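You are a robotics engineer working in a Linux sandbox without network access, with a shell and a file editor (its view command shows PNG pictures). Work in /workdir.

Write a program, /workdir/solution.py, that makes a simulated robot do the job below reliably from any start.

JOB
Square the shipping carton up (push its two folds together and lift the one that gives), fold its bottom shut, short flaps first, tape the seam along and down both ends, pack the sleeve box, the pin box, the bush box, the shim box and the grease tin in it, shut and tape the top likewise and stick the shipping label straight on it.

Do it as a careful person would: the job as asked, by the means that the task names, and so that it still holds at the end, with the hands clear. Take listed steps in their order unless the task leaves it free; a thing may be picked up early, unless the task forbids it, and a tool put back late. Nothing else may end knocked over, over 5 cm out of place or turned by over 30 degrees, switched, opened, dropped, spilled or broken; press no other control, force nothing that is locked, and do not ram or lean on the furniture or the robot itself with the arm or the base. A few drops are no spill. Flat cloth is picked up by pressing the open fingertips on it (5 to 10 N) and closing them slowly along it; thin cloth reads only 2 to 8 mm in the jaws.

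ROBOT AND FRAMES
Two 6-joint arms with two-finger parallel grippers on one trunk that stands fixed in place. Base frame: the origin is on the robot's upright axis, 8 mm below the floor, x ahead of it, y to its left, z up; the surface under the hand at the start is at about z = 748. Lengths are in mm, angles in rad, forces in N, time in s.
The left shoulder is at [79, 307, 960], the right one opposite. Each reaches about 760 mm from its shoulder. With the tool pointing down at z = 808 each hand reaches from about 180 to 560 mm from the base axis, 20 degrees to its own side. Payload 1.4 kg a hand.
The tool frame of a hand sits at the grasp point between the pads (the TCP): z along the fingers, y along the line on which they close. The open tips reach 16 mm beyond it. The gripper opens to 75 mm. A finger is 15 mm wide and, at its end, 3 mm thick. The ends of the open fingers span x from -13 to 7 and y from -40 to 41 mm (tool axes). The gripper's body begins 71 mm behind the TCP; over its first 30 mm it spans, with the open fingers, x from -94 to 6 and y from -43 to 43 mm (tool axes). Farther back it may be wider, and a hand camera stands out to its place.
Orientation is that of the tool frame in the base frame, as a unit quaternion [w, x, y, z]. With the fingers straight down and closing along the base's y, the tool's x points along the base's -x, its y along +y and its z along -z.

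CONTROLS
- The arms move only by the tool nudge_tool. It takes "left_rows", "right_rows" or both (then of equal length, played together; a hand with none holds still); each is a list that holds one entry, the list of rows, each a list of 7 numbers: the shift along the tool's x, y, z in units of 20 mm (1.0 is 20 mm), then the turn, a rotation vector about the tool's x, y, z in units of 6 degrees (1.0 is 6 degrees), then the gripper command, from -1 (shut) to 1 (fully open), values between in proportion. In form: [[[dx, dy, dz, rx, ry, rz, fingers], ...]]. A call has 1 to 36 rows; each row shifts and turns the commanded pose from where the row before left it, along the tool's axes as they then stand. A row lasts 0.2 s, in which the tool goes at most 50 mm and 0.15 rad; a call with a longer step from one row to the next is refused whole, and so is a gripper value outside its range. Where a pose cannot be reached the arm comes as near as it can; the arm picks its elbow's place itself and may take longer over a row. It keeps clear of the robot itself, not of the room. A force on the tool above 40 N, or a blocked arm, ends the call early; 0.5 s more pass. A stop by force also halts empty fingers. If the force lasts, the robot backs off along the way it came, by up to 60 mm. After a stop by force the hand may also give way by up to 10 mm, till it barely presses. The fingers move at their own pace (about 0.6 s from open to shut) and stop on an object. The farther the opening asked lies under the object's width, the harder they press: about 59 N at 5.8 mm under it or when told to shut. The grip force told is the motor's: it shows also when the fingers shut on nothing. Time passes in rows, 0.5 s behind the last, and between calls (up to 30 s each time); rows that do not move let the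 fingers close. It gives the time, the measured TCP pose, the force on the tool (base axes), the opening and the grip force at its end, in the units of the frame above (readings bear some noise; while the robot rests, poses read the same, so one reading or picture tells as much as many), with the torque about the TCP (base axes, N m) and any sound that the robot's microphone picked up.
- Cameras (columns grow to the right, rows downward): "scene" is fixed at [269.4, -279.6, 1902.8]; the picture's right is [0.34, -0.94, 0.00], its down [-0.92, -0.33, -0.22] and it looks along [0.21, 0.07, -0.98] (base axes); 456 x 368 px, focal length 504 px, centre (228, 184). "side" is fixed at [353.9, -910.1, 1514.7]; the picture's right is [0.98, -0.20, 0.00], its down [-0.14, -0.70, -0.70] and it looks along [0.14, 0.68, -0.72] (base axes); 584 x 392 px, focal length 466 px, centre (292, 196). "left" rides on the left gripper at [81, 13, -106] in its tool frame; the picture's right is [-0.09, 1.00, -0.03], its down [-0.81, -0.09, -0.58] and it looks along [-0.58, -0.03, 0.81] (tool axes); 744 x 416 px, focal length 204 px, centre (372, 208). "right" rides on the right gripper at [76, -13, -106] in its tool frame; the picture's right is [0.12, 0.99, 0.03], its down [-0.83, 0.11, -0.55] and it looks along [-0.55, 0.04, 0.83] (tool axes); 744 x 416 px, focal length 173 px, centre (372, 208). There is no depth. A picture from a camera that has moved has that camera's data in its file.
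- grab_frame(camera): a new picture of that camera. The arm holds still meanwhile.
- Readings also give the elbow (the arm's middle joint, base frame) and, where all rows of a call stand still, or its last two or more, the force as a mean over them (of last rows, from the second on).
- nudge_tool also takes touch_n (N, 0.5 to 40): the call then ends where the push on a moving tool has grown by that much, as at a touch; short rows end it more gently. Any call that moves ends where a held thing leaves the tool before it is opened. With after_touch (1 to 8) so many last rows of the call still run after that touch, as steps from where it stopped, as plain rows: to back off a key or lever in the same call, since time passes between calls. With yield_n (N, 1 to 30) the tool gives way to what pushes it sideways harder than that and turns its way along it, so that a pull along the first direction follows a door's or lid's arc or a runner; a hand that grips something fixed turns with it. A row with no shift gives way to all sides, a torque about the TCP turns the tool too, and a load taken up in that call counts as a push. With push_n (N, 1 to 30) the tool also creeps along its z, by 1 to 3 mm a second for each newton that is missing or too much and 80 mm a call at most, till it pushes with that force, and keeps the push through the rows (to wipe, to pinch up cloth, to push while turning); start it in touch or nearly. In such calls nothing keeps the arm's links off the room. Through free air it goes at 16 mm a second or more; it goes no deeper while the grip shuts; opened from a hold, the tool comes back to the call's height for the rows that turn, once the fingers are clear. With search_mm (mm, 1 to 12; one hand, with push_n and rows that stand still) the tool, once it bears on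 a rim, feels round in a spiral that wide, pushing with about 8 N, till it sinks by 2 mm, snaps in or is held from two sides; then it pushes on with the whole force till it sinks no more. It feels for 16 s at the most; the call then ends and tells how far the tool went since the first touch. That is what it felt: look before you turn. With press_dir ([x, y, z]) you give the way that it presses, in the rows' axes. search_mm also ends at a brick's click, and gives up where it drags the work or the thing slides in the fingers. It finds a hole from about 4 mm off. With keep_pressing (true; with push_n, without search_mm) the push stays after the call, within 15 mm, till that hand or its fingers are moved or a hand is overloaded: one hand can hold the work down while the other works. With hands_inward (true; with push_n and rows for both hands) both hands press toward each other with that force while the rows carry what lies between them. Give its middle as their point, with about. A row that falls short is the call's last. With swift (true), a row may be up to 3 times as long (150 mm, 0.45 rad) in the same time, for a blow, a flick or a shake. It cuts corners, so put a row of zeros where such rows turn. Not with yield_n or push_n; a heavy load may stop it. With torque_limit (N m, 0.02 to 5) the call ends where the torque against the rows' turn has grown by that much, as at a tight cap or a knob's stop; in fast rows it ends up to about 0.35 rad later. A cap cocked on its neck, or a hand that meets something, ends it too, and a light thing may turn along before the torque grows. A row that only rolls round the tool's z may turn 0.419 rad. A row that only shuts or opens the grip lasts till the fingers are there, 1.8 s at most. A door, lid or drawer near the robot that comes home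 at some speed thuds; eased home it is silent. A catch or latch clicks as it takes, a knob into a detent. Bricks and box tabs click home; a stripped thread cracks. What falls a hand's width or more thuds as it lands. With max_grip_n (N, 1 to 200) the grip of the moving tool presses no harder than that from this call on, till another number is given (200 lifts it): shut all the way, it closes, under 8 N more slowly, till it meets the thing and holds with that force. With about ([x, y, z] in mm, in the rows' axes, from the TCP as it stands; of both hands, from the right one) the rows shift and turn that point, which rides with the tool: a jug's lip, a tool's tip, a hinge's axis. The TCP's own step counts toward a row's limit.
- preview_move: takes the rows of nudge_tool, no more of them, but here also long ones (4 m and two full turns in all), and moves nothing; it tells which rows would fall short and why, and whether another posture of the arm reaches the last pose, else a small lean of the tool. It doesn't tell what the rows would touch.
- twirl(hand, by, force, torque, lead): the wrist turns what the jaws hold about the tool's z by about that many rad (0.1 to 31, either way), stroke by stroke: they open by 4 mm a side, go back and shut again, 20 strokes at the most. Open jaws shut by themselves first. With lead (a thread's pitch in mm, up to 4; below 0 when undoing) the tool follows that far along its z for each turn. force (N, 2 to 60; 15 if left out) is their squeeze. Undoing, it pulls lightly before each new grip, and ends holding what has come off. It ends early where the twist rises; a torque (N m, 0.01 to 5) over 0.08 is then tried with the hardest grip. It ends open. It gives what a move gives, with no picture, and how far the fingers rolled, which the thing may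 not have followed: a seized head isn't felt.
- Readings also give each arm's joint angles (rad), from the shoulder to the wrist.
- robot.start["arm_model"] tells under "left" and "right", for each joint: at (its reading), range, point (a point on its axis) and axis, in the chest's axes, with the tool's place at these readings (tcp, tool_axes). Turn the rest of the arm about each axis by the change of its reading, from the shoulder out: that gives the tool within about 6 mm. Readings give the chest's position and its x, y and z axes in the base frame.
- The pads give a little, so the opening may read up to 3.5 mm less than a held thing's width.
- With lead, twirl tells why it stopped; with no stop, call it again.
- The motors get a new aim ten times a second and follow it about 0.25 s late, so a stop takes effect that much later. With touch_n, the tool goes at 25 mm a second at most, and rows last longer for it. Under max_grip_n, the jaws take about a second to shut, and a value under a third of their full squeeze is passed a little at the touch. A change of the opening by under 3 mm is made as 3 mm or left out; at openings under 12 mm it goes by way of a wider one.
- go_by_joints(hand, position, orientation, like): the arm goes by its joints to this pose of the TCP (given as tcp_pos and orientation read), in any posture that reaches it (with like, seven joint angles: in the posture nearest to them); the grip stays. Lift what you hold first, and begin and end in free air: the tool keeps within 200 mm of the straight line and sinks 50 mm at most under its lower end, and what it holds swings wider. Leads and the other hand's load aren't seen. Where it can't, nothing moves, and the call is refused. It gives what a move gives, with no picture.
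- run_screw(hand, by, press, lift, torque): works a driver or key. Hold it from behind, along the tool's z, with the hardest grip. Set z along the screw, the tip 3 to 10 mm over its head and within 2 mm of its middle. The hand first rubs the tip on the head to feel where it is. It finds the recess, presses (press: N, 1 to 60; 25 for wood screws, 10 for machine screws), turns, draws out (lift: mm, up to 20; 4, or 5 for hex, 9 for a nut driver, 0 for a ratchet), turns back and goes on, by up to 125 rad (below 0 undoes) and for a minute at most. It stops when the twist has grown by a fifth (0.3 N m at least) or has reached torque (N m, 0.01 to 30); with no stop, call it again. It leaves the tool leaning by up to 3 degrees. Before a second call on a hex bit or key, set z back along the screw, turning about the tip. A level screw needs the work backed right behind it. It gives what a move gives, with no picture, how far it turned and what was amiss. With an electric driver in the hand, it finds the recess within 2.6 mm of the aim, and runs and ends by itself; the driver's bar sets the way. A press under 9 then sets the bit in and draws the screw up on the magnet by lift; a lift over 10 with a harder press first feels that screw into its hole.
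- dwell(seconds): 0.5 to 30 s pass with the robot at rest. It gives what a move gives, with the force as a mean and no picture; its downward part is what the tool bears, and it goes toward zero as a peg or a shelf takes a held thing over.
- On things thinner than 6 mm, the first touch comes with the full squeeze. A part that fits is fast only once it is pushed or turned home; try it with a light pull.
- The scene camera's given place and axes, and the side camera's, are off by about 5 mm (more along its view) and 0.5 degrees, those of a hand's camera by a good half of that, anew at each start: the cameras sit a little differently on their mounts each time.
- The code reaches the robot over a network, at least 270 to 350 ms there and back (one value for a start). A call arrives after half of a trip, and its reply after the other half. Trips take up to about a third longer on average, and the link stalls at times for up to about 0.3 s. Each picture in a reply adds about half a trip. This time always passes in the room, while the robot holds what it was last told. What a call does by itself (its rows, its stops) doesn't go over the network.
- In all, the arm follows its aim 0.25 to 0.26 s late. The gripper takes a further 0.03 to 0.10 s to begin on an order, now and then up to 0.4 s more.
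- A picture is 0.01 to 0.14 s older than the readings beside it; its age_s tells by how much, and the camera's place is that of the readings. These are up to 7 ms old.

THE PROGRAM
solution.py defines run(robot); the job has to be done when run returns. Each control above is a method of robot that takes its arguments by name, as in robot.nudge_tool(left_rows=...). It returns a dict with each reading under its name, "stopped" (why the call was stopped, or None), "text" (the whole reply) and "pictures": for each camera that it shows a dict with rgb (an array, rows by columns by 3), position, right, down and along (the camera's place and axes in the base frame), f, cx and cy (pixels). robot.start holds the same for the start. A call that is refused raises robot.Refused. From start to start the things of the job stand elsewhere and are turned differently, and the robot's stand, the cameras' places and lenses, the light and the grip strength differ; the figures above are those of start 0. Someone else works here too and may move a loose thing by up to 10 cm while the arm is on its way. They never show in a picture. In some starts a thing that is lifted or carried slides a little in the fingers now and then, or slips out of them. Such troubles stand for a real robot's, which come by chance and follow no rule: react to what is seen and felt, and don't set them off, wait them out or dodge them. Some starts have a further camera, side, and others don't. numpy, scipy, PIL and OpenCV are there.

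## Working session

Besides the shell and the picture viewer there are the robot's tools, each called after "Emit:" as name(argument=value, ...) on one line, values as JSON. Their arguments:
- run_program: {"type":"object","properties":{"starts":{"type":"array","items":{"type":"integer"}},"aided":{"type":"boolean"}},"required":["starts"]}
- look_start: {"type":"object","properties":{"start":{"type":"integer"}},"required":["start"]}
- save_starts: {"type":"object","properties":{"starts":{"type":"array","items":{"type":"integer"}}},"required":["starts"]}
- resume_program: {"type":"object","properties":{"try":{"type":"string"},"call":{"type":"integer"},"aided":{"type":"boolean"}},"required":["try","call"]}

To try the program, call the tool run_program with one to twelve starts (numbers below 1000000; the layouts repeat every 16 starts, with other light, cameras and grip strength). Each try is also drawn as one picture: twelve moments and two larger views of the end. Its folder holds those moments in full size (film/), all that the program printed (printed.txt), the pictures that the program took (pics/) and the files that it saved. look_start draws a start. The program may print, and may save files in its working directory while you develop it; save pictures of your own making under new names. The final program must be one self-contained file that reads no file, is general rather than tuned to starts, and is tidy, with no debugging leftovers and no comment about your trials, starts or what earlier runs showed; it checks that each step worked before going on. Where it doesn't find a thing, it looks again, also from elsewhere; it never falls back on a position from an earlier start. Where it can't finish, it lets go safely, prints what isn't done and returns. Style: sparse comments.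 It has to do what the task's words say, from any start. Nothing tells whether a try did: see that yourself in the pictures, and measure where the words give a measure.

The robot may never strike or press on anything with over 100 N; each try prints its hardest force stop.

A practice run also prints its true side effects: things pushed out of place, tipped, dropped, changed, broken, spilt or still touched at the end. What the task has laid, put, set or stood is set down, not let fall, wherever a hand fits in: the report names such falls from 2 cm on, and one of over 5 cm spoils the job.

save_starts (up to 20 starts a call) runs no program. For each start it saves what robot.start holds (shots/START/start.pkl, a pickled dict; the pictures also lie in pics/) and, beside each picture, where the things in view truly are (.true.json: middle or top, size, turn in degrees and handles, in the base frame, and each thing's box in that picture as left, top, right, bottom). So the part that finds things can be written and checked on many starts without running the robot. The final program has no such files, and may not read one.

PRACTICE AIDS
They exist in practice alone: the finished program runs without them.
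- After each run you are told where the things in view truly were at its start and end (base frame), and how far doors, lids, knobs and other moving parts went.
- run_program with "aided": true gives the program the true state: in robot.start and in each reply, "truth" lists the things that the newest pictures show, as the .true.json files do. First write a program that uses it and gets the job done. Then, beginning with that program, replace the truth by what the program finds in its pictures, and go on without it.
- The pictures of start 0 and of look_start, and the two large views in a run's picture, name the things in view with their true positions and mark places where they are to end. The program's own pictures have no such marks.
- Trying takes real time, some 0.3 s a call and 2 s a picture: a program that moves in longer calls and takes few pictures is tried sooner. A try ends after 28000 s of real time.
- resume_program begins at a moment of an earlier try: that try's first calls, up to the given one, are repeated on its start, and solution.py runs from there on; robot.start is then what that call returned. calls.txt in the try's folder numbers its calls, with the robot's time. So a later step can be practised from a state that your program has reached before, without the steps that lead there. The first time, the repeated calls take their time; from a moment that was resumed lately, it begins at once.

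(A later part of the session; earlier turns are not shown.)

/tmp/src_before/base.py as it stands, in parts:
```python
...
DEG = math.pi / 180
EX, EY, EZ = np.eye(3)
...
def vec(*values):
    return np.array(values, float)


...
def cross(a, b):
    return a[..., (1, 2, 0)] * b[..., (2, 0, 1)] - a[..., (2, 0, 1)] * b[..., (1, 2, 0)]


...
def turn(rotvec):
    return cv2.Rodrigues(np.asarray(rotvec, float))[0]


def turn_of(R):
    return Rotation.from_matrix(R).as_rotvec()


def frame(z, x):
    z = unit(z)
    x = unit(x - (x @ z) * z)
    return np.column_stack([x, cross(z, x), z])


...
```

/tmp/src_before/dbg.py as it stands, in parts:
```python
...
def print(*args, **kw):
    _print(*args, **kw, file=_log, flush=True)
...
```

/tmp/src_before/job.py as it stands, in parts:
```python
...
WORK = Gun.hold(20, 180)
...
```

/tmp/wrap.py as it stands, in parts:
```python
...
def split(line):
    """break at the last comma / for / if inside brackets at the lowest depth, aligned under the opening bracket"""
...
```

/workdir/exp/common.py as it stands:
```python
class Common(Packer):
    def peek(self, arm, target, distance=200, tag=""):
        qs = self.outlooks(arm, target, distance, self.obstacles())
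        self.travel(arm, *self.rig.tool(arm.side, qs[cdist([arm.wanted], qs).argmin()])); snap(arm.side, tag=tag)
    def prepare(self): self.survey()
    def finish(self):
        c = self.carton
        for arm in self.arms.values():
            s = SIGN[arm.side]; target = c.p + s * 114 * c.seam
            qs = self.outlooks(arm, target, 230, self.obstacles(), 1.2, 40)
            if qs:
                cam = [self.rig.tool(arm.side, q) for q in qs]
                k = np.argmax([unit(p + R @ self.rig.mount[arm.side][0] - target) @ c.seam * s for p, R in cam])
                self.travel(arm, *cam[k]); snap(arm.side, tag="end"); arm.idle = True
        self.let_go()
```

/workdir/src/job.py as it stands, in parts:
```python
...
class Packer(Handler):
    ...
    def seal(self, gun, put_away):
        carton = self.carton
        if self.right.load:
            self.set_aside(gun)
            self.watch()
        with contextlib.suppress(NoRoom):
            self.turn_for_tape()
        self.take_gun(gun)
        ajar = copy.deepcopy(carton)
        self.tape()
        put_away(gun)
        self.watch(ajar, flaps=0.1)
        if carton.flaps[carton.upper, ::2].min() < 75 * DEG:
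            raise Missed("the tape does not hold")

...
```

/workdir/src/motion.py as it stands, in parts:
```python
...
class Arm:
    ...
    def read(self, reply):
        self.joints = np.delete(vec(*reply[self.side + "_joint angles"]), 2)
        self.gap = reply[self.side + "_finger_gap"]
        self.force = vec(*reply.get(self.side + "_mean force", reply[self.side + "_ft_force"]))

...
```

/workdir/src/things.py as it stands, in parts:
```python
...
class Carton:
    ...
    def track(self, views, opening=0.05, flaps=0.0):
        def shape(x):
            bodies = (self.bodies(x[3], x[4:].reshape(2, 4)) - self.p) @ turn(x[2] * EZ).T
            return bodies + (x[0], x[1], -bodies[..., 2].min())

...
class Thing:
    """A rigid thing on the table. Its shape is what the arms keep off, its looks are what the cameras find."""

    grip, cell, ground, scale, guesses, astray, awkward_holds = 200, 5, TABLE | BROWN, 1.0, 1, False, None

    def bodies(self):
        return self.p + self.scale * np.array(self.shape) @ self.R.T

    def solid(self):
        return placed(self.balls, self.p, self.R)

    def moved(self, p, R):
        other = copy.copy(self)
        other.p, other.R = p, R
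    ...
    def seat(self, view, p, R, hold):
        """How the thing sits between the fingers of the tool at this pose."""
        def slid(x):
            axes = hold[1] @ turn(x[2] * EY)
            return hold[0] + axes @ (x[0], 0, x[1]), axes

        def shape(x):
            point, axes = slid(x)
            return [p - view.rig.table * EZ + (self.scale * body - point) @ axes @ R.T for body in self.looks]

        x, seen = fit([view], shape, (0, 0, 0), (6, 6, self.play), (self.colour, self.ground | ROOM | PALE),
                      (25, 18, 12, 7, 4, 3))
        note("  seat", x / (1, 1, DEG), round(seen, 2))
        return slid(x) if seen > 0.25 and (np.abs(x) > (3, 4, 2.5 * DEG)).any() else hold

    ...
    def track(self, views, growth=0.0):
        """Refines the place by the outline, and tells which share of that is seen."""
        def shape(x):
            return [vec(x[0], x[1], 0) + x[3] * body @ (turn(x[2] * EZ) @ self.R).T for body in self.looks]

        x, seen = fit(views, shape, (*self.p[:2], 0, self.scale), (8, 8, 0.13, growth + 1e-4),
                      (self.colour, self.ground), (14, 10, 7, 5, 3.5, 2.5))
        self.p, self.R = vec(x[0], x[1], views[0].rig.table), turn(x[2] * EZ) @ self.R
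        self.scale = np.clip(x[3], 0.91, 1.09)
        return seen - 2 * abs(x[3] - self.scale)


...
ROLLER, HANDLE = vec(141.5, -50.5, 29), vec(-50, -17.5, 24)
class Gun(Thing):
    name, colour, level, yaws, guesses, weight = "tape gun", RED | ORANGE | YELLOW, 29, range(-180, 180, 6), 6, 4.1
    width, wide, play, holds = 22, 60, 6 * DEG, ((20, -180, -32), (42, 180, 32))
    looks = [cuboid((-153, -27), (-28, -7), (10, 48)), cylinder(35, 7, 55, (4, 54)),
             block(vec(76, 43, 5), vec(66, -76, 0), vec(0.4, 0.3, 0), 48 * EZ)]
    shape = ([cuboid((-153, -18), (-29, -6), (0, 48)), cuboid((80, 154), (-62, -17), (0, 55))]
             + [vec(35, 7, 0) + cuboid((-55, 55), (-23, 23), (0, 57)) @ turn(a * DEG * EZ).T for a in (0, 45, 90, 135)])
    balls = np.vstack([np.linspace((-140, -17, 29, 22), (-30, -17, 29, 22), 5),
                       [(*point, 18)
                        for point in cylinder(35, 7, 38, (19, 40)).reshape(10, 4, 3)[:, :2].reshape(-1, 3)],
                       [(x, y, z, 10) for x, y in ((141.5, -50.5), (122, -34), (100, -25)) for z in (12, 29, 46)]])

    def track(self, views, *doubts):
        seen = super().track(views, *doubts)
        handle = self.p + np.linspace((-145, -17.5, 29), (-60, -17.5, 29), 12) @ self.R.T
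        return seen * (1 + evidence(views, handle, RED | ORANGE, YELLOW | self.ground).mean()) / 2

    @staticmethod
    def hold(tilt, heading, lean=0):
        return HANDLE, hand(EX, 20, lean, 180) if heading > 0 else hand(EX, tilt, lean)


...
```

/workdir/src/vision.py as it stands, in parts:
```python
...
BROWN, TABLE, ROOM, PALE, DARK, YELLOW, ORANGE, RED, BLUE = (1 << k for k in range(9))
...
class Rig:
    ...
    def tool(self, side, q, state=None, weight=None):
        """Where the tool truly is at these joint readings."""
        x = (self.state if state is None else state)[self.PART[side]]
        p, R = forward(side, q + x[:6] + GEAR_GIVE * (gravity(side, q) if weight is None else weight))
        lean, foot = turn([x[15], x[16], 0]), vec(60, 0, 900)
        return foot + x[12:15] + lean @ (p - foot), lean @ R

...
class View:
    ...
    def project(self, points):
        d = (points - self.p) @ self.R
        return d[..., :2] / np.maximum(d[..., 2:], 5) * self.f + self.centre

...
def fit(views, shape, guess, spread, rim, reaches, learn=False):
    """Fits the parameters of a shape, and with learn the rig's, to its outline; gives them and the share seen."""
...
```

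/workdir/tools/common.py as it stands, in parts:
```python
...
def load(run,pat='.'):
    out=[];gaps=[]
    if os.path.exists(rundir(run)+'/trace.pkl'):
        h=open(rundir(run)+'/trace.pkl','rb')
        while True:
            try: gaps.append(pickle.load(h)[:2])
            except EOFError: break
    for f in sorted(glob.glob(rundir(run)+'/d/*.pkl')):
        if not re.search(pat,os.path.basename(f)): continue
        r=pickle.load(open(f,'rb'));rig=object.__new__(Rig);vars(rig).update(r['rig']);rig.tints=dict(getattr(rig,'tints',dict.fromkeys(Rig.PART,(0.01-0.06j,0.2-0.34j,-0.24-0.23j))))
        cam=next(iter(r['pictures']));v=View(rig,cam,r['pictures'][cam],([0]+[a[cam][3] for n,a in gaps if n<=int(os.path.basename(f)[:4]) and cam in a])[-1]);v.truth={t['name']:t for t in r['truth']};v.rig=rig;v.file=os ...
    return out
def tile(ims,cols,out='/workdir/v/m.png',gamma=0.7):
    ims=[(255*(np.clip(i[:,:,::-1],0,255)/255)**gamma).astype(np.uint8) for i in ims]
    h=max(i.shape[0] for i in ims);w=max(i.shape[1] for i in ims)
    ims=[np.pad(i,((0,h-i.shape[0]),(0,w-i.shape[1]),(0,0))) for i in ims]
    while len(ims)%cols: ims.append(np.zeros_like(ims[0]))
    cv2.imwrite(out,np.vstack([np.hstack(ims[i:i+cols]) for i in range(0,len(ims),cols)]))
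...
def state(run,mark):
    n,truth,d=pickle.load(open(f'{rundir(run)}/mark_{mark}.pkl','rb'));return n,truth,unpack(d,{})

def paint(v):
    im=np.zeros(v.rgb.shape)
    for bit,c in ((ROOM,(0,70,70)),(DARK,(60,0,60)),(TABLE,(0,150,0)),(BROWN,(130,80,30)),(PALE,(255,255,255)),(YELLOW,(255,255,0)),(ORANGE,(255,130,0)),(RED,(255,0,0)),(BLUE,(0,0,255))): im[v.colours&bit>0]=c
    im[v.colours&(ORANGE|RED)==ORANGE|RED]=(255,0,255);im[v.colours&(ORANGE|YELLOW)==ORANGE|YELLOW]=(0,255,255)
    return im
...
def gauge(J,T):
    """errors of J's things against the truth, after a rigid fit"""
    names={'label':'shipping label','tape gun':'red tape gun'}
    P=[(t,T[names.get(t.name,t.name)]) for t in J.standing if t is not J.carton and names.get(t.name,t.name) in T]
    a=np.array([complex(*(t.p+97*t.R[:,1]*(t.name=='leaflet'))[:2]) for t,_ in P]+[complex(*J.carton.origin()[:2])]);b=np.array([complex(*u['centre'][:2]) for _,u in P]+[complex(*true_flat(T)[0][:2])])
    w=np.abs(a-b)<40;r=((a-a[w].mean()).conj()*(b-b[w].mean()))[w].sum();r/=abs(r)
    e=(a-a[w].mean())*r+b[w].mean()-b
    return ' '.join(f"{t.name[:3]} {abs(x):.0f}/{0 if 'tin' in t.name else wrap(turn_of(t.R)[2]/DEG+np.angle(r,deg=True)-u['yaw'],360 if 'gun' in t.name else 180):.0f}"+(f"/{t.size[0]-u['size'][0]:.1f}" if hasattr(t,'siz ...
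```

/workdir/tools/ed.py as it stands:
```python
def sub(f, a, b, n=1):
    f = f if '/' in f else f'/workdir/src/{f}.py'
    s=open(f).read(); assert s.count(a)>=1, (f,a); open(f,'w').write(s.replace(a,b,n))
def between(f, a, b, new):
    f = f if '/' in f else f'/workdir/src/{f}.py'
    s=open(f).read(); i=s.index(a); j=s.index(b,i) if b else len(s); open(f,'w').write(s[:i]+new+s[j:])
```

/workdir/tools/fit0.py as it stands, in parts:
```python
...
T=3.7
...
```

View /workdir/v/m.png

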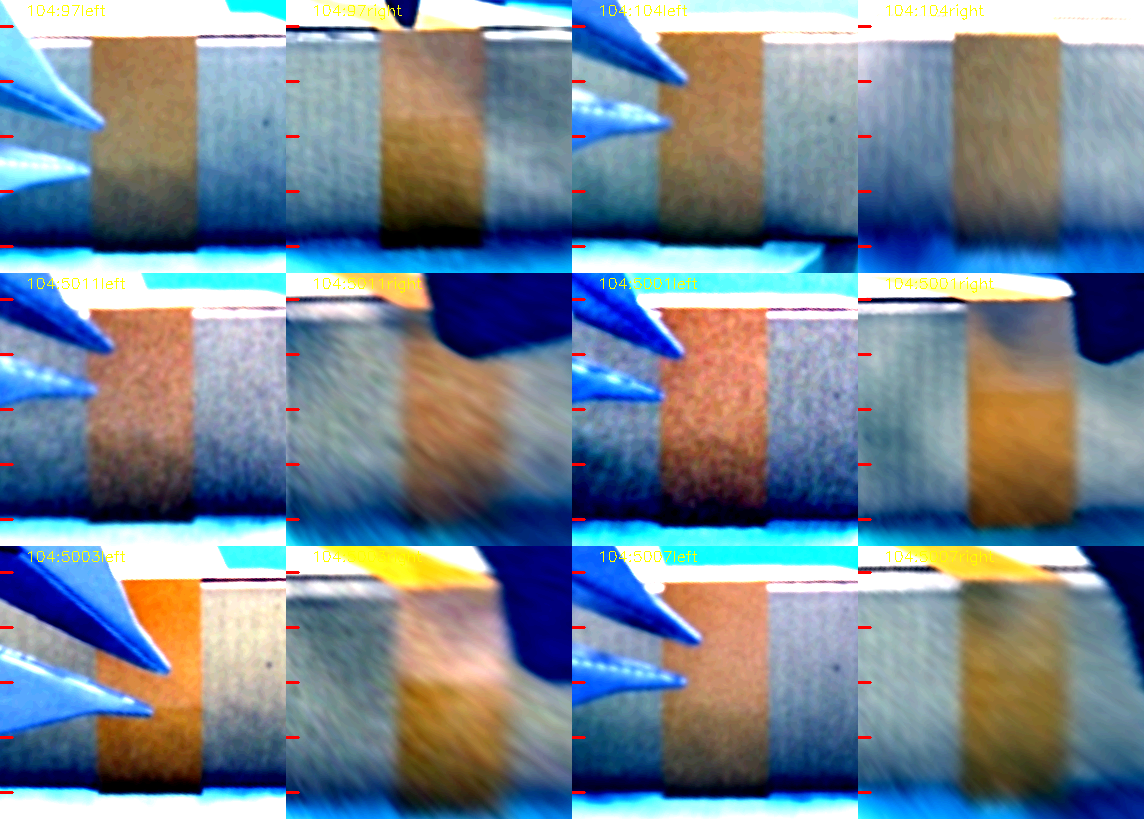

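```bash
cd /workdir && grep -B3 -A3 'does not hold' runs/104_start5001/log.txt | cut -c1-220; grep -h -A12 '^  cut' runs/10[0-4]*/log.txt | grep '^watch' | sed 's/.*\] \(\[[0-9., ]*\]\) .*/\1/' | tr -d ' ' | tr '\n' ' '
```

```text
  guesses [[0.46, 0.2], [0.4, 0.11], [0.39, 0.01], [0.52, 0.45], [0.36, 0.02], [0.45, 0.02]]
  tape gun [ 553.2 -536.7   37.6] 0.52 0.45 1.000
watch [ 449.  -211.7  796.8] [-1.3  0.9] -0.3 89.5 [91. 90. 72. 90.] [0.82, 0.79, 0.65] w=89.5 in [461, -208, 748, -51] tilt 90
MISSED the tape does not hold
  guesses [[0.53, 0.06], [0.51, 0.08], [0.48, 0.03], [0.66, 0.34], [0.48, 0.04], [0.51, 0.02]]
  tape gun [ 553.  -536.7   38.7] 0.66 0.34 1.000
take the tape gun [180.] 0.87 
[0.94,0.91,0.75] [0.82,0.79,0.79] [0.87,0.84,0.73] [0.84,0.81,0.82] [0.88,0.85,0.65] [0.95,0.91,0.83] [0.86,0.83,0.83] [0.9,0.87,0.64] [0.97,0.94,0.78] [0.89,0.86,0.74] [0.82,0.79,0.79] [0.89,0.86,0.77] [0.91,0.88,0.84] [0.84,0.81,0.81] [0.89,0.86,0.68] [0.85,0.83,0.72] [0.86,0.82,0.82] [0.94,0.91,0.72] [0.91,0.88,0.78] [0.91,0.88,0.82] [0.84,0.81,0.81] [0.92,0.89,0.64] [0.77,0.79,0.65] [0.85,0.82,0.83] [0.91,0.88,0.56] [0.86,0.82,0.7] [0.9,0.87,0.87] [0.85,0.82,0.67] [0.8,0.77,0.65] [0.83,0.8,0.81] [0.81,0.79,0.25] [0.87,0.84,0.73] [0.84,0.81,0.81] [0.94,0.91,0.66] [0.96,0.93,0.78] [0.93,0.9,0.84] [0.81,0.78,0.78] [0.87,0.84,0.58] [0.86,0.83,0.74] [0.89,0.86,0.78] [0.91,0.88,0.88] [0.86,0.84,0.63] [0.87,0.84,0.79] [0.9,0.87,0.88] [0.89,0.86,0.72] [0.89,0.86,0.81] [0.81,0.78,0.78] [0.91,0.88,0.63] [0.82,0.79,0.65] [0.85,0.81,0.74] [0.72,0.69,0.47] [0.88,0.85,0.86] [0.81,0.79,0.59] [0.95,0.92,0.83] [0.87,0.84,0.84] [0.93,0.91,0.64] [0.91,0.89,0.7] [0.83,0.8,0.8] [0.89,0.86,0.58] [0.89,0.86,0.72] [0.83,0.8,0.7] [0.76,0.73,0.74] [0.79,0.76,0.62] [0.83,0.8,0.63] 
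```

```bash
cd /workdir && for f in runs/09[5-9]*/log.txt runs/10[0-4]*/log.txt; do awk '/^  cut/{c=1} /^watch/{if(c){print;c=0}}' $f; done | python3 -c "
import sys,re
o=[]
for l in sys.stdin:
    b=re.findall(r'\[([^\]]*)\]',l);f=[float(x) for x in b[2].split()];o.append((min(f[0],f[2]),max(f[0],f[2]),b[3].replace(' ','')))
print(len(o),sorted(o)[:9])"; grep -B12 'does not hold' runs/104_start5001/log.txt | grep -E 'cut|126' | cut -c1-200; grep -h -E '^  tape gun' runs/10[0-4]*/log.txt | awk '{print $(NF-1)}' | sort -n | head -24 | tr '\n' ' '
```

```text
60 [(72.0, 91.0, '0.82,0.79,0.65'), (81.0, 88.0, '0.86,0.82,0.7'), (86.0, 90.0, '0.91,0.88,0.77'), (87.0, 88.0, '0.72,0.69,0.55'), (87.0, 89.0, '0.87,0.84,0.8'), (87.0, 90.0, '0.97,0.94,0.78'), (88.0, 88.0, '0.86,0.83,0.49'), (88.0, 88.0, '0.91,0.88,0.78'), (88.0, 88.0, '0.92,0.89,0.81')]
  (126, np.float64(-21.627833893202705)) [119.  -21.3  -4. ]  in [461, -208, 748, -51] tilt 90 ['heard: rip']
  (126, -34) [118.9 -31.3  -1.5]  in [461, -208, 748, -51] tilt 90 []
  (126, -47) [119.2 -46.1  -0.9]  in [461, -208, 748, -51] tilt 90 ['heard: rip']
  cut [242.6 -45.5   3.8]  in [461, -208, 748, -51] tilt 90 ['heard: snap']
0.00 0.06 0.07 0.29 0.32 0.33 0.34 0.34 0.34 0.40 0.40 0.41 0.42 0.42 0.43 0.43 0.45 0.45 0.45 0.45 0.45 0.46 0.47 0.49 
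```

```bash
cd /workdir && cat > /tmp/t5.py <<'E'
exec(open('/workdir/tools/common.py').read())
n0=state('104:5001','shut2')[0];n1,_,J=state('104:5001','seal_top')
V=[v for v in load('104:5001','^0[67]') if n0<int(v.file[:4])<n1]
for v in V: print(v.file,[round(v.truth[k]['now']) for k in ('shipping carton front top flap','shipping carton back top flap') if k in v.truth],end='; ')
E
python3 /tmp/t5.py; sed -n '1,/    def stow/p' src/job.py | head -230
```

```text
0628_right [49, 51]; 0630_left [49, 51]; 0632_right [49, 51]; 0650_right [90, 90]; 0678_right [90, 90]; 0689_right [90, 90]; 0691_right [90, 90]; 0693_right [90, 90]; 0695_left [90, 90]; 0699_right [90, 90]; 0701_right [90, 90]; 0703_right [90, 90]; 0722_right [90, 90]; 0753_right [90, 90]; 0764_right [90, 90]; 0766_right [90, 90]; 0768_right [90, 90]; def roller_at(point, pull, lean, hold):
    """The tool's pose for the gun's roller at this point, with the handle leant (degrees) the way of the pull."""
    down = -math.cos(lean * DEG) * EZ - math.sin(lean * DEG) * pull
    R = frame(cross(EZ, pull), down)
    return point + R @ (hold[0] - ROLLER), R @ hold[1], 0


def roller_edge(hold):
    return (ROLLER - hold[0]) @ hold[1], EZ @ hold[1]


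def attempts(done, complaint, count=4):
    """Goes round till something is done."""
    for attempt in range(count + 1):
        if done():
            return
        if attempt == count:
            raise Failure(complaint)
        yield attempt


WORK = Gun.hold(20, 180)
FINGER_RIDGES = np.array([(x, y, -40) for x in (0, -35) for y in (-9, 9)])


class Packer(Handler):
    def drag(self, way, yaw):
        """Slides and turns (degrees) the flat carton under the open fingertips."""
        carton, right = self.carton, self.right
        path = [carton.p + t * way + (body - carton.p) @ turn(t * yaw * DEG * EZ).T
                for t in (0.3, 0.6, 1) for body in carton.bodies()]

        def pose(t, heading, tilt, across):
            point = carton.p + t * way + across * turn(t * yaw * DEG * EZ) @ carton.ahead + 6.3 * EZ
            return tip_at(point, hand(level(heading + t * yaw), tilt), 75, TIP + 5 * EX)

        style = self.arrange(lambda *style: [(path, {"right": pose(t, *style)}) for t in (0, 1)],
                             (-40, 0, -40), (70, 20, 40), "slide the carton", path)
        self.withdraw(self.left)
        self.travel(right, *shifted(pose(0, *style), 30 * EZ))
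        self.go(right, pose(0, *style), at(push=-12 * EZ), at(push=5 * unit(way) - 12 * EZ), speed=40)
        end = pose(1, *style)
        for _ in range(3):
            self.go(right, at(right.aim[0] + (end[0] - right.p) * (1, 1, 0), end[1]), speed=40, spin=0.15, rest=1)
            note("dragged", right.p - end[0], ang("w"))
        self.go(right, (*end, -12 * EZ), at(push=NO_PUSH), shifted(end, 40 * EZ))
        before, carton.p, carton.R = copy.copy(carton), carton.p + way, turn(yaw * DEG * EZ) @ carton.R
        self.watch(before, opening=0)

    def square(self):
        carton, least = self.carton, 90.5
        for _ in attempts(lambda: carton.opening > least * DEG, "the carton does not stay square", 10):
            least -= 1.5 * (carton.opening > 80 * DEG)
            if carton.opening < 8 * DEG:
                self.lay_ready()
            self.push_over()

    def lay_ready(self):
        """Brings the flat carton's folds within reach, and across the right arm, which is too stiff lengthwise."""
        def wish(x, y, yaw):
            # It turns under the fingertips only while it slides.
            return 1 + min((math.hypot(x, y) - 5 * abs(yaw)) / 30, (yaw - self.carton.turn_to(-18) / DEG) / 22)

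        for enough in (0.5, 0.4, 0.3):
            x, y, yaw = self.site(self.carton, Packer.push_over, (-100, -140, -28), (170, 140, 28), enough, wish)
            if math.hypot(x, y) < 8:
                break
            self.drag(vec(x, y, 0), yaw)

    def push_over(self):
        """Holds the lower layer by the left fold, and lifts the right fold and pushes it over toward that."""
        carton, left, right = self.carton, self.left, self.right
        c, u, v, flat = carton.origin(), carton.R[:, 0], carton.R[:, 1], carton.opening < 8 * DEG
        first, last = max(1, carton.opening / DEG - 3), 80 if flat else 146
        shapes = {angle: carton.opened(angle + 1).bodies() for angle in (first, 134, 90, 60)}
        run_up = 16 * u + 30 * EZ if flat else 32 * u

        def pin(along, tilt, lean):
            return tip_at(c + along * u - max(108, 125 - first / 2) * v + CARD * EZ, hand(v, tilt, lean, 90))

        def scoop(angle, across, lean, heading, roll):
            R = turn(heading * DEG * EZ) @ hand(v, 0, lean, roll)
            radial, radius = math.cos(angle * DEG) * u + math.sin(angle * DEG) * EZ, max(130, 146 - angle / 2)
            point = c + 110 * u + across * v + CARD * EZ + radius * radial - 6 * cross(radial, v)
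            return tip_at(point, R, 75, TIP - 40.5 * EY)

        def plan(*style):
            yield shapes[first], {"left": (*shifted(pin(*style[:3]), -15 * v * flat), -12 * EZ)}
            for angle, blocks in shapes.items():
                yield blocks, {"left": pin(*style[:3]),
                               "right": shifted(scoop(angle, *style[3:]), 16 * u * (angle == first))}
            yield shapes[first], {"right": shifted(scoop(first, *style[3:]), run_up)}
            if flat:
                yield (), {"right": shifted(scoop(25, *style[3:]), 32 * u + 12 * v)}

        def arc(start, end):
            return [scoop(angle, *style[3:]) for angle in np.linspace(start, end, 2 + int(abs(end - start) / 10))[1:]]

        style = self.arrange(plan, (12 if flat else -20, 30, -25, -36, 34, -30, -20),
                             (30, 36 + first / 3, 10, -20, 50, 20, 20), "square the carton", shapes[134] + 25 * EZ)
        reached = first
        if self.pin_down(pin(*style[:3]), v, flat):
            pose, pinned = scoop(first, *style[3:]), left.p[2]
            self.travel(right, *shifted(pose, run_up))
            self.go(right, shifted(pose, 16 * u), speed=30)
            self.settle(right, within=1)
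            self.go(right, shifted(pose, 14 * u - 5 * EZ), shifted(pose, -9 * u - 5 * EZ), speed=20, rest=1)
            note("scoop1", (right.p - pose[0]) @ carton.R, ang("w"))
            while reached < last and -2.5 < left.p[2] - pinned < 4:
                start, reached = reached, min(last, reached + 7 + reached / 3)
                self.go(right, *arc(start, reached), speed=min(70, 20 + reached))
                note("  ", round(reached), round(left.p[2] - pinned, 1), (right.p - right.aim[0]) @ carton.R, ang("w"))
            self.robot.dwell(seconds=2 if flat else 10)
            start, reached = reached, max(first, 0.75 * reached - 19)
            self.go(right, *arc(start, reached), speed=70)
            self.go(right, shifted(scoop(reached, *style[3:]), 45 * u), speed=25)
        self.go(left, at(push=NO_PUSH), at(left.aim[0] + 25 * EZ - (30 if reached > 8 else 5) * v))
        left.idle = right.idle = True
        vars(carton).update(vars(carton.opened(reached + 1)))
        self.watch(*map(carton.opened, (2, 25, 55, 85)), opening=0.15)

    def pin_down(self, pose, inward, flat):
        """Presses the left fingertips on the lower flap; of a flat carton only a rim stands out, which is felt for."""
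        left = self.left

        def press(pose):
            self.go(left, pose, speed=20, rest=1)
            touch = left.p[2]
            self.go(left, at(push=1.5 * inward - 12 * EZ), rest=2)
            note("  pin", touch - pose[0][2], left.p - pose[0], ang("w"))
            return touch, left.p[2]

        self.travel(left, *shifted(pose, 25 * EZ - 20 * inward))
        if not flat:
            self.go(left, shifted(pose, 8 * EZ - 5 * inward), speed=40)
            self.settle(left)
            press(shifted(pose, -5 * EZ))
            return True
        touch, table = press(shifted(pose, -12 * EZ - 15 * inward))
        pose = shifted(pose, (touch + CARD + 4.5 - pose[0][2]) * EZ)
        for _ in range(4):
            self.go(left, at(push=NO_PUSH), at(left.aim[0] + 16 * EZ), shifted(pose, -15 * inward),
                    shifted(pose, -8 * inward), speed=40)
            self.settle(left, within=1)
            self.go(left, shifted(pose, 6 * inward), speed=20, rest=1)
            note("pin0", (left.p - pose[0]) @ self.carton.R)
            step = press(shifted(pose, 7 * inward - 9 * EZ))[1] - table
            note("step", round(step, 1))
            if 1.8 < step < 5.5:
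                return True
            pose = shifted(pose, np.clip(CARD - step, -1.5, 1) * EZ + 4 * inward)
        return False

    def tip_up(self, x, y, heading):
        """Stands the lying carton on its far end: lifts its upper flap, carries it pinched and eases it over."""
        carton, arm = self.carton, self.right
        u, v, yaw = carton.seam, carton.ahead, carton.turn_to(heading)
        own = carton.bodies() - carton.p
        flap = int(np.argmax(own.mean(1) @ (EZ - v)))
        far, near, half = (own @ v).max(), (own @ v).min(), own[..., 2].max()
        heel, tip = far * v - half * EZ, (near + 22) * v + (half - CARD / 2) * EZ
        first, last = carton.p + heel, vec(x, y, self.rig.table) - turn(yaw * EZ) @ (half * v)
        stages = {}
        for angle in (0, 8, 16, 25, 32, 37, 42, 47, 52, 55, 65, 74, 82, 90):
            t = np.clip((angle - 32) / 20, 0, 1)
            R = turn(t * yaw * EZ) @ turn(-angle * DEG * u)
            p = first + t * (last - first) - R @ heel + 25 * (25 < angle < 55) * EZ
            stages[angle] = p, R, p + np.delete(own, flap, axis=0) @ R.T

        def pose(angle, style, opening, back=0):
            p, R, _ = stages[angle]
            along, heading = style
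            askew = turn((angle - np.clip(angle, 25, 65)) * DEG * u)
            return tip_at(p + R @ (tip + along * u - back * v),
                          R @ askew @ hand(v, 90, heading, -90 * SIGN[arm.side]), opening)

        def plan(*style):
            yield 0.97 - abs(style[0] - 3) / 45
            for angle, opening, back in ((0, 40, 31), (90, 40, 30), (65, 0, 0), (52, 0, 0), (32, 0, 0), (25, 0, 0),
                                         (0, 40, 0)):
                yield stages[angle][2], {arm.side: pose(angle, style, opening, back)}

        style = self.arrange(plan, (-50, -40), (50, 40), "stand the carton up",
                             [body for p, R, _ in list(stages.values())[4:] for body in p + own @ R.T])
        self.travel(arm, *pose(0, style, 40, 31))
        self.go(arm, pose(0, style, 40), speed=50)
        self.settle(arm)
        self.go(arm, *[pose(a, style, 16) for a in (0, 8, 16, 25)], speed=50, rest=1)
        self.grip(arm, 0)
        note(ang("w"), arm.p - arm.aim[0], arm.gap)
        reached, before = 25, copy.copy(carton)
        if arm.gap > 1:
            self.go(arm, at(push=1.7 * EZ), *[pose(a, style, 0) for a in (32, 37, 42, 47, 52)],
                    speed=70, spin=0.3, rest=1)
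            self.settle(arm, within=4)
            note(ang("w"), arm.p - arm.aim[0], arm.gap)
            reached = 52
        if arm.gap > 1:
            self.go(arm, (*pose(55, style, 0), NO_PUSH), pose(65, style, 0), pose(74, style, 0), speed=45, spin=0.3)
            note(ang("w"), arm.p - arm.aim[0], arm.gap)
            reached = 74
        if arm.gap > 1:
            self.go(arm, pose(82, style, 16), pose(90, style, 16), speed=45, spin=0.3, rest=1)
            reached = 90
        self.go(arm, at(opening=40, push=NO_PUSH), at(), pose(reached, style, 40, 35), speed=60)
        arm.idle = True
        carton.p, carton.R = stages[90][0], stages[90][1] @ carton.R
        self.watch(*[before] * (reached < 90), opening=0.1, flaps=0.1)

    def shift(self, x, y, heading, within=21):
        """Slides the standing carton."""
        carton = self.carton
        for _ in range(3):
            yaw, way = carton.turn_to(heading), vec(x, y, carton.p[2]) - carton.p
            if np.linalg.norm(way) < within and abs(yaw) < within / 3 * DEG:
                break
            self.clasp([(carton.p + t * way, turn(t * yaw * EZ), 0) for t in np.linspace(0, 1, 5)], 6 + carton.upper,
                       (75, 0, 5), (80, 0, 27))

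    def lay_over(self):
        """Rolls the standing carton onto its far side."""
        carton = self.carton
        held, stages = carton.p - 20 * carton.ahead, []
        for angle in range(0, 91, 15):
            R = turn(-angle * DEG * carton.seam)
            p = held + 0.6 * angle * carton.ahead
            p[2] = self.rig.table - ((carton.bodies() - held) @ R.T)[..., 2].min() + 8 * (0 < angle < 60)
            stages.append((p, R, 0.9 * (0 < angle < 90)))
        self.clasp(stages, 7, (78, 0, 0), (88, 90, 0))
```

```bash
cd /workdir && cat > /tmp/e.py <<'E'
exec(open('/workdir/tools/ed.py').read())
sub('job','::2].min() < 75 * DEG','::2].min() < 65 * DEG')
E
python3 /tmp/e.py; grep -E '^  tape gun' runs/09[5-9]*/log.txt runs/10[0-4]*/log.txt | awk '$(NF-1)<0.42' | sed 's/runs.//; s/.log.txt//' | cut -c1-80; grep -E '^  (shim|grease|sleeve|pin|bush) ' runs/09[5-9]*/log.txt runs/10[0-4]*/log.txt | grep -v ' pin [-0-9]' | awk '$(NF-1)<0.5 || $(NF-2)<0.3' | sed 's/runs.//; s/.log.txt//' | cut -c1-80;  grep -E '^  hover' runs/09[5-9]*/log.txt runs/10[0-4]*/log.txt | awk '$3<0.4' | sed 's/runs.//; s/.log.txt//' | cut -c1-80; cat > /tmp/t5.py <<'E'
exec(open('/workdir/tools/common.py').read())
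V=load('104:5001','^0(689|691|699|701)')
ims=[]
for v in V:
    c=np.rint(v.project(vec(553,-537,770))).astype(int);c=np.clip(c,(110,90),(634,326));s=np.s_[c[1]-90:c[1]+90,c[0]-110:c[0]+110]
    ims+=[v.rgb[s],paint(v)[s]]
tile(ims,4)
E
python3 /tmp/t5.py
```

```text
096_start47:  tape gun [ 626.4 -540.5 -179. ] 0.39 0.26 1.000
099_start73:  tape gun [ 520.2 -576.5   24.2] 0.46 0.13 1.000
100_start69:  tape gun [ 546.2 -475.4  -29.4] 0.57 0.29 1.000
100_start82:  tape gun [ 446.7 -546.    59.7] 0.56 0.34 1.000
100_start84:  tape gun [ 493.2 -634.9 -103.3] 0.57 0.34 1.000
101_start92:  tape gun [ 428.1 -715.7   38.2] 0.45 0.32 1.000
101_start92:  tape gun [ 430.5 -696.6   29.5] 0.62 0.33 1.000
102_start97:  tape gun [ 438.8 -499.5  -93.3] 0.03 0.00 1.000
102_start97:  tape gun [ 602.5 -556.4   91.5] 0.42 0.06 1.000
102_start97:  tape gun [420.7 210.1  62. ] 0.06 0.07 1.000
104_start5001:  tape gun [ 553.  -536.7   38.7] 0.66 0.34 1.000
104_start5003:  tape gun [ 436.9 -728.3   34.1] 0.49 0.40 1.000
104_start5003:  tape gun [ 425.3 -723.4   19.5] 0.55 0.41 1.000
104_start97:  tape gun [ 332.9 -700.9 -121.1] 0.52 0.40 1.000
099_start75:  pin box [341.4  -6.2 167.2] 0.56 0.47 0.982
099_start75:  pin box [380.3   5.6  19.8] 0.52 0.45 0.937
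100_start82:  pin box [393.9  52.5  52.9] 0.24 0.49 0.944
102_start109:  pin box [307.1  24.1  52. ] 0.53 0.45 0.971
096_start46:  hover 0.0 [0. 0. 0.]
096_start47:  hover 0.35 [-5.3  3.8  0. ]
096_start48:  hover 0.0 [0. 0. 0.]
096_start48:  hover 0.38 [-3.  -4.8  0. ]
097_start46:  hover 0.0 [0. 0. 0.]
098_start56:  hover 0.0 [0. 0. 0.]
098_start61:  hover 0.23 [-2.4 -8.4  0. ]
098_start61:  hover 0.27 [5.  3.3 0. ]
098_start63:  hover 0.2 [ 8.8 -3.3  0. ]
099_start73:  hover 0.27 [17.4  1.9  0. ]
099_start73:  hover 0.28 [ 0.8 -5.2  0. ]
099_start75:  hover 0.03 [8.2 2.6 0. ]
099_start78:  hover 0.31 [-4.6 -2.9  0. ]
100_start69:  hover 0.39 [-1.6 -3.5  0. ]
100_start80:  hover 0.36 [2.4 2.7 0. ]
100_start80:  hover 0.02 [  0.8 -12.2   0. ]
100_start82:  hover 0.24 [ 2.3 -4.1  0. ]
100_start82:  hover 0.28 [-19.6 -27.4   0. ]
100_start84:  hover 0.2 [ -1.4 -13.5   0. ]
100_start87:  hover 0.39 [ 0.5 -0.4  0. ]
101_start83:  hover 0.0 [0. 0. 0.]
101_start86:  hover 0.32 [1.1 0.8 0. ]
101_start92:  hover 0.32 [-2.7 -0.7  0. ]
101_start94:  hover 0.0 [0. 0. 0.]
102_start109:  hover 0.0 [0. 0. 0.]
102_start109:  hover 0.26 [-7.3 -8.8  0. ]
102_start83:  hover 0.0 [0. 0. 0.]
102_start90:  hover 0.34 [-3.5  0.9  0. ]
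102_start97:  hover 0.13 [11.7 -6.2  0. ]
104_start104:  hover 0.23 [16.4 -0.5  0. ]
104_start104:  hover 0.0 [0. 0. 0.]
104_start104:  hover 0.34 [ 4.7 -3.9  0. ]
104_start5003:  hover 0.0 [0. 0. 0.]
104_start5003:  hover 0.33 [1.2 9.5 0. ]
104_start5011:  hover 0.38 [-5.4  0.2  0. ]
104_start97:  hover 0.0 [0. 0. 0.]
```

View /workdir/v/m.png

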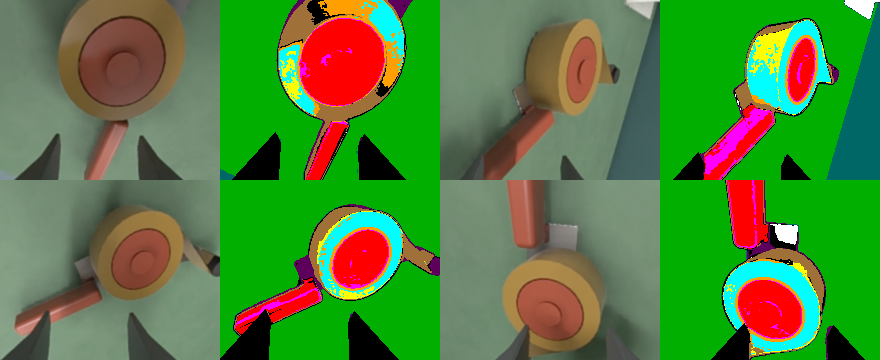

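```bash
cd /workdir && cat > /tmp/e.py <<'E'
exec(open('/workdir/tools/ed.py').read())
sub('things','''    grip, cell, ground, scale, guesses, astray, awkward_holds = 200, 5, TABLE | BROWN, 1.0, 1, False, None
''','''    grip, cell, ground, scale, guesses, astray, awkward_holds = 200, 5, TABLE | BROWN, 1.0, 1, False, None
    shaded = 0
''')
sub('things','(self.colour, self.ground), (14,','(self.colour | self.shaded, self.ground), (14,')
sub('things','''        x, seen = fit([view], shape, (0, 0, 0), (6, 6, self.play), (self.colour, self.ground | ROOM | PALE),
                      (25, 18, 12, 7, 4, 3))''','''        x, seen = fit([view], shape, (0, 0, 0), (6, 6, self.play),
                      (self.colour | self.shaded, self.ground | ROOM | PALE), (25, 18, 12, 7, 4, 3))''')
sub('things','    width, wide, play, holds = 22, 60, 6 * DEG,','    shaded, width, wide, play, holds = BROWN, 22, 60, 6 * DEG,')
E
python3 /tmp/e.py; cat > /tmp/t6.py <<'E'
exec(open('/workdir/tools/common.py').read())
N=[];note=lambda *a:N.append(a)
H,S,W=[],[],[]
for d in sorted(glob.glob('/workdir/runs/10[0-4]*')+glob.glob('/workdir/runs/09[89]*')):
    a=os.path.basename(d).replace('_start',':')
    if not os.path.exists(d+'/trace.pkl'): continue
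    h=open(d+'/trace.pkl','rb');ns=[]
    while True:
        try: n,arms,tr=pickle.load(h)
        except EOFError: break
        if 'right' in arms and (20<arms['right'][3]<23 or 59<arms['right'][3]<61): ns.append(n+1)
    for v in load(a,'^('+'|'.join('%04d'%n for n in ns)+')_right') if ns else []:
        p,R=v.rig.tool('right',v.joints);t=v.truth.get('red tape gun')
        if not t: continue
        G=turn(t['yaw']*DEG*EZ);r=[]
        if v.opening>58:
            o=vec(*(p-G@HANDLE)[:2],v.rig.table)
            if abs(p[2]-v.rig.table-74)>12 or np.linalg.norm((o-t['centre'])[:2])>35: continue
            for sh in (0,BROWN):
                g=Gun();g.shaded=sh;g.p,g.R=o,G;s=g.track([v]);r.append((s*100,abs(turn_of(g.R@G.T)[2]/DEG)))
            H.append(r)
        elif 20<v.opening<23 and abs(R[2,1])<.15:
            hang=t.get('tilt',0)>45
            if not hang: G=frame(EZ,np.sign(cross(R[:,1],EZ)@G[:,0])*cross(R[:,1],EZ))
            for sh in (0,BROWN):
                g=Gun();g.shaded=sh;g.seat(v,p,R,WORK if hang else (HANDLE,G.T@R));r.append((N[-1][2]*100,*np.abs(N[-1][1])))
            (W if hang else S).append(r)
for nm,X in (('hover',H),('seat',S),('work',W)):
    X=np.array(X);print(nm,len(X))
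    for k in (0,1): print(' ',*[np.percentile(X[:,k,j],(0,10,50) if j==0 else (50,90,100)) for j in range(X.shape[2])])
E
OMP_NUM_THREADS=1 python3 /tmp/t6.py
```

```text
hover 109
  [ 0.  34.1 60. ] [0.6 1.4 8.6]
  [ 6.  39.9 68.8] [0.8 1.7 8.6]
seat 100
  [10. 35. 52.] [ 1.6  6.6 10.1] [ 2.3  6.7 24.5] [1.3 3.9 7.7]
  [ 9.  42.8 64. ] [ 1.4  7.4 10. ] [ 1.9  7.5 17.9] [ 1.5  3.9 10.4]
work 60
  [24.  63.  74.5] [0.9 3.9 8.8] [1.8 4.1 7.8] [1.  3.4 7.1]
  [44.  63.8 72. ] [0.8 3.9 8.7] [1.5 3.9 8.9] [0.7 2.4 7. ]
```

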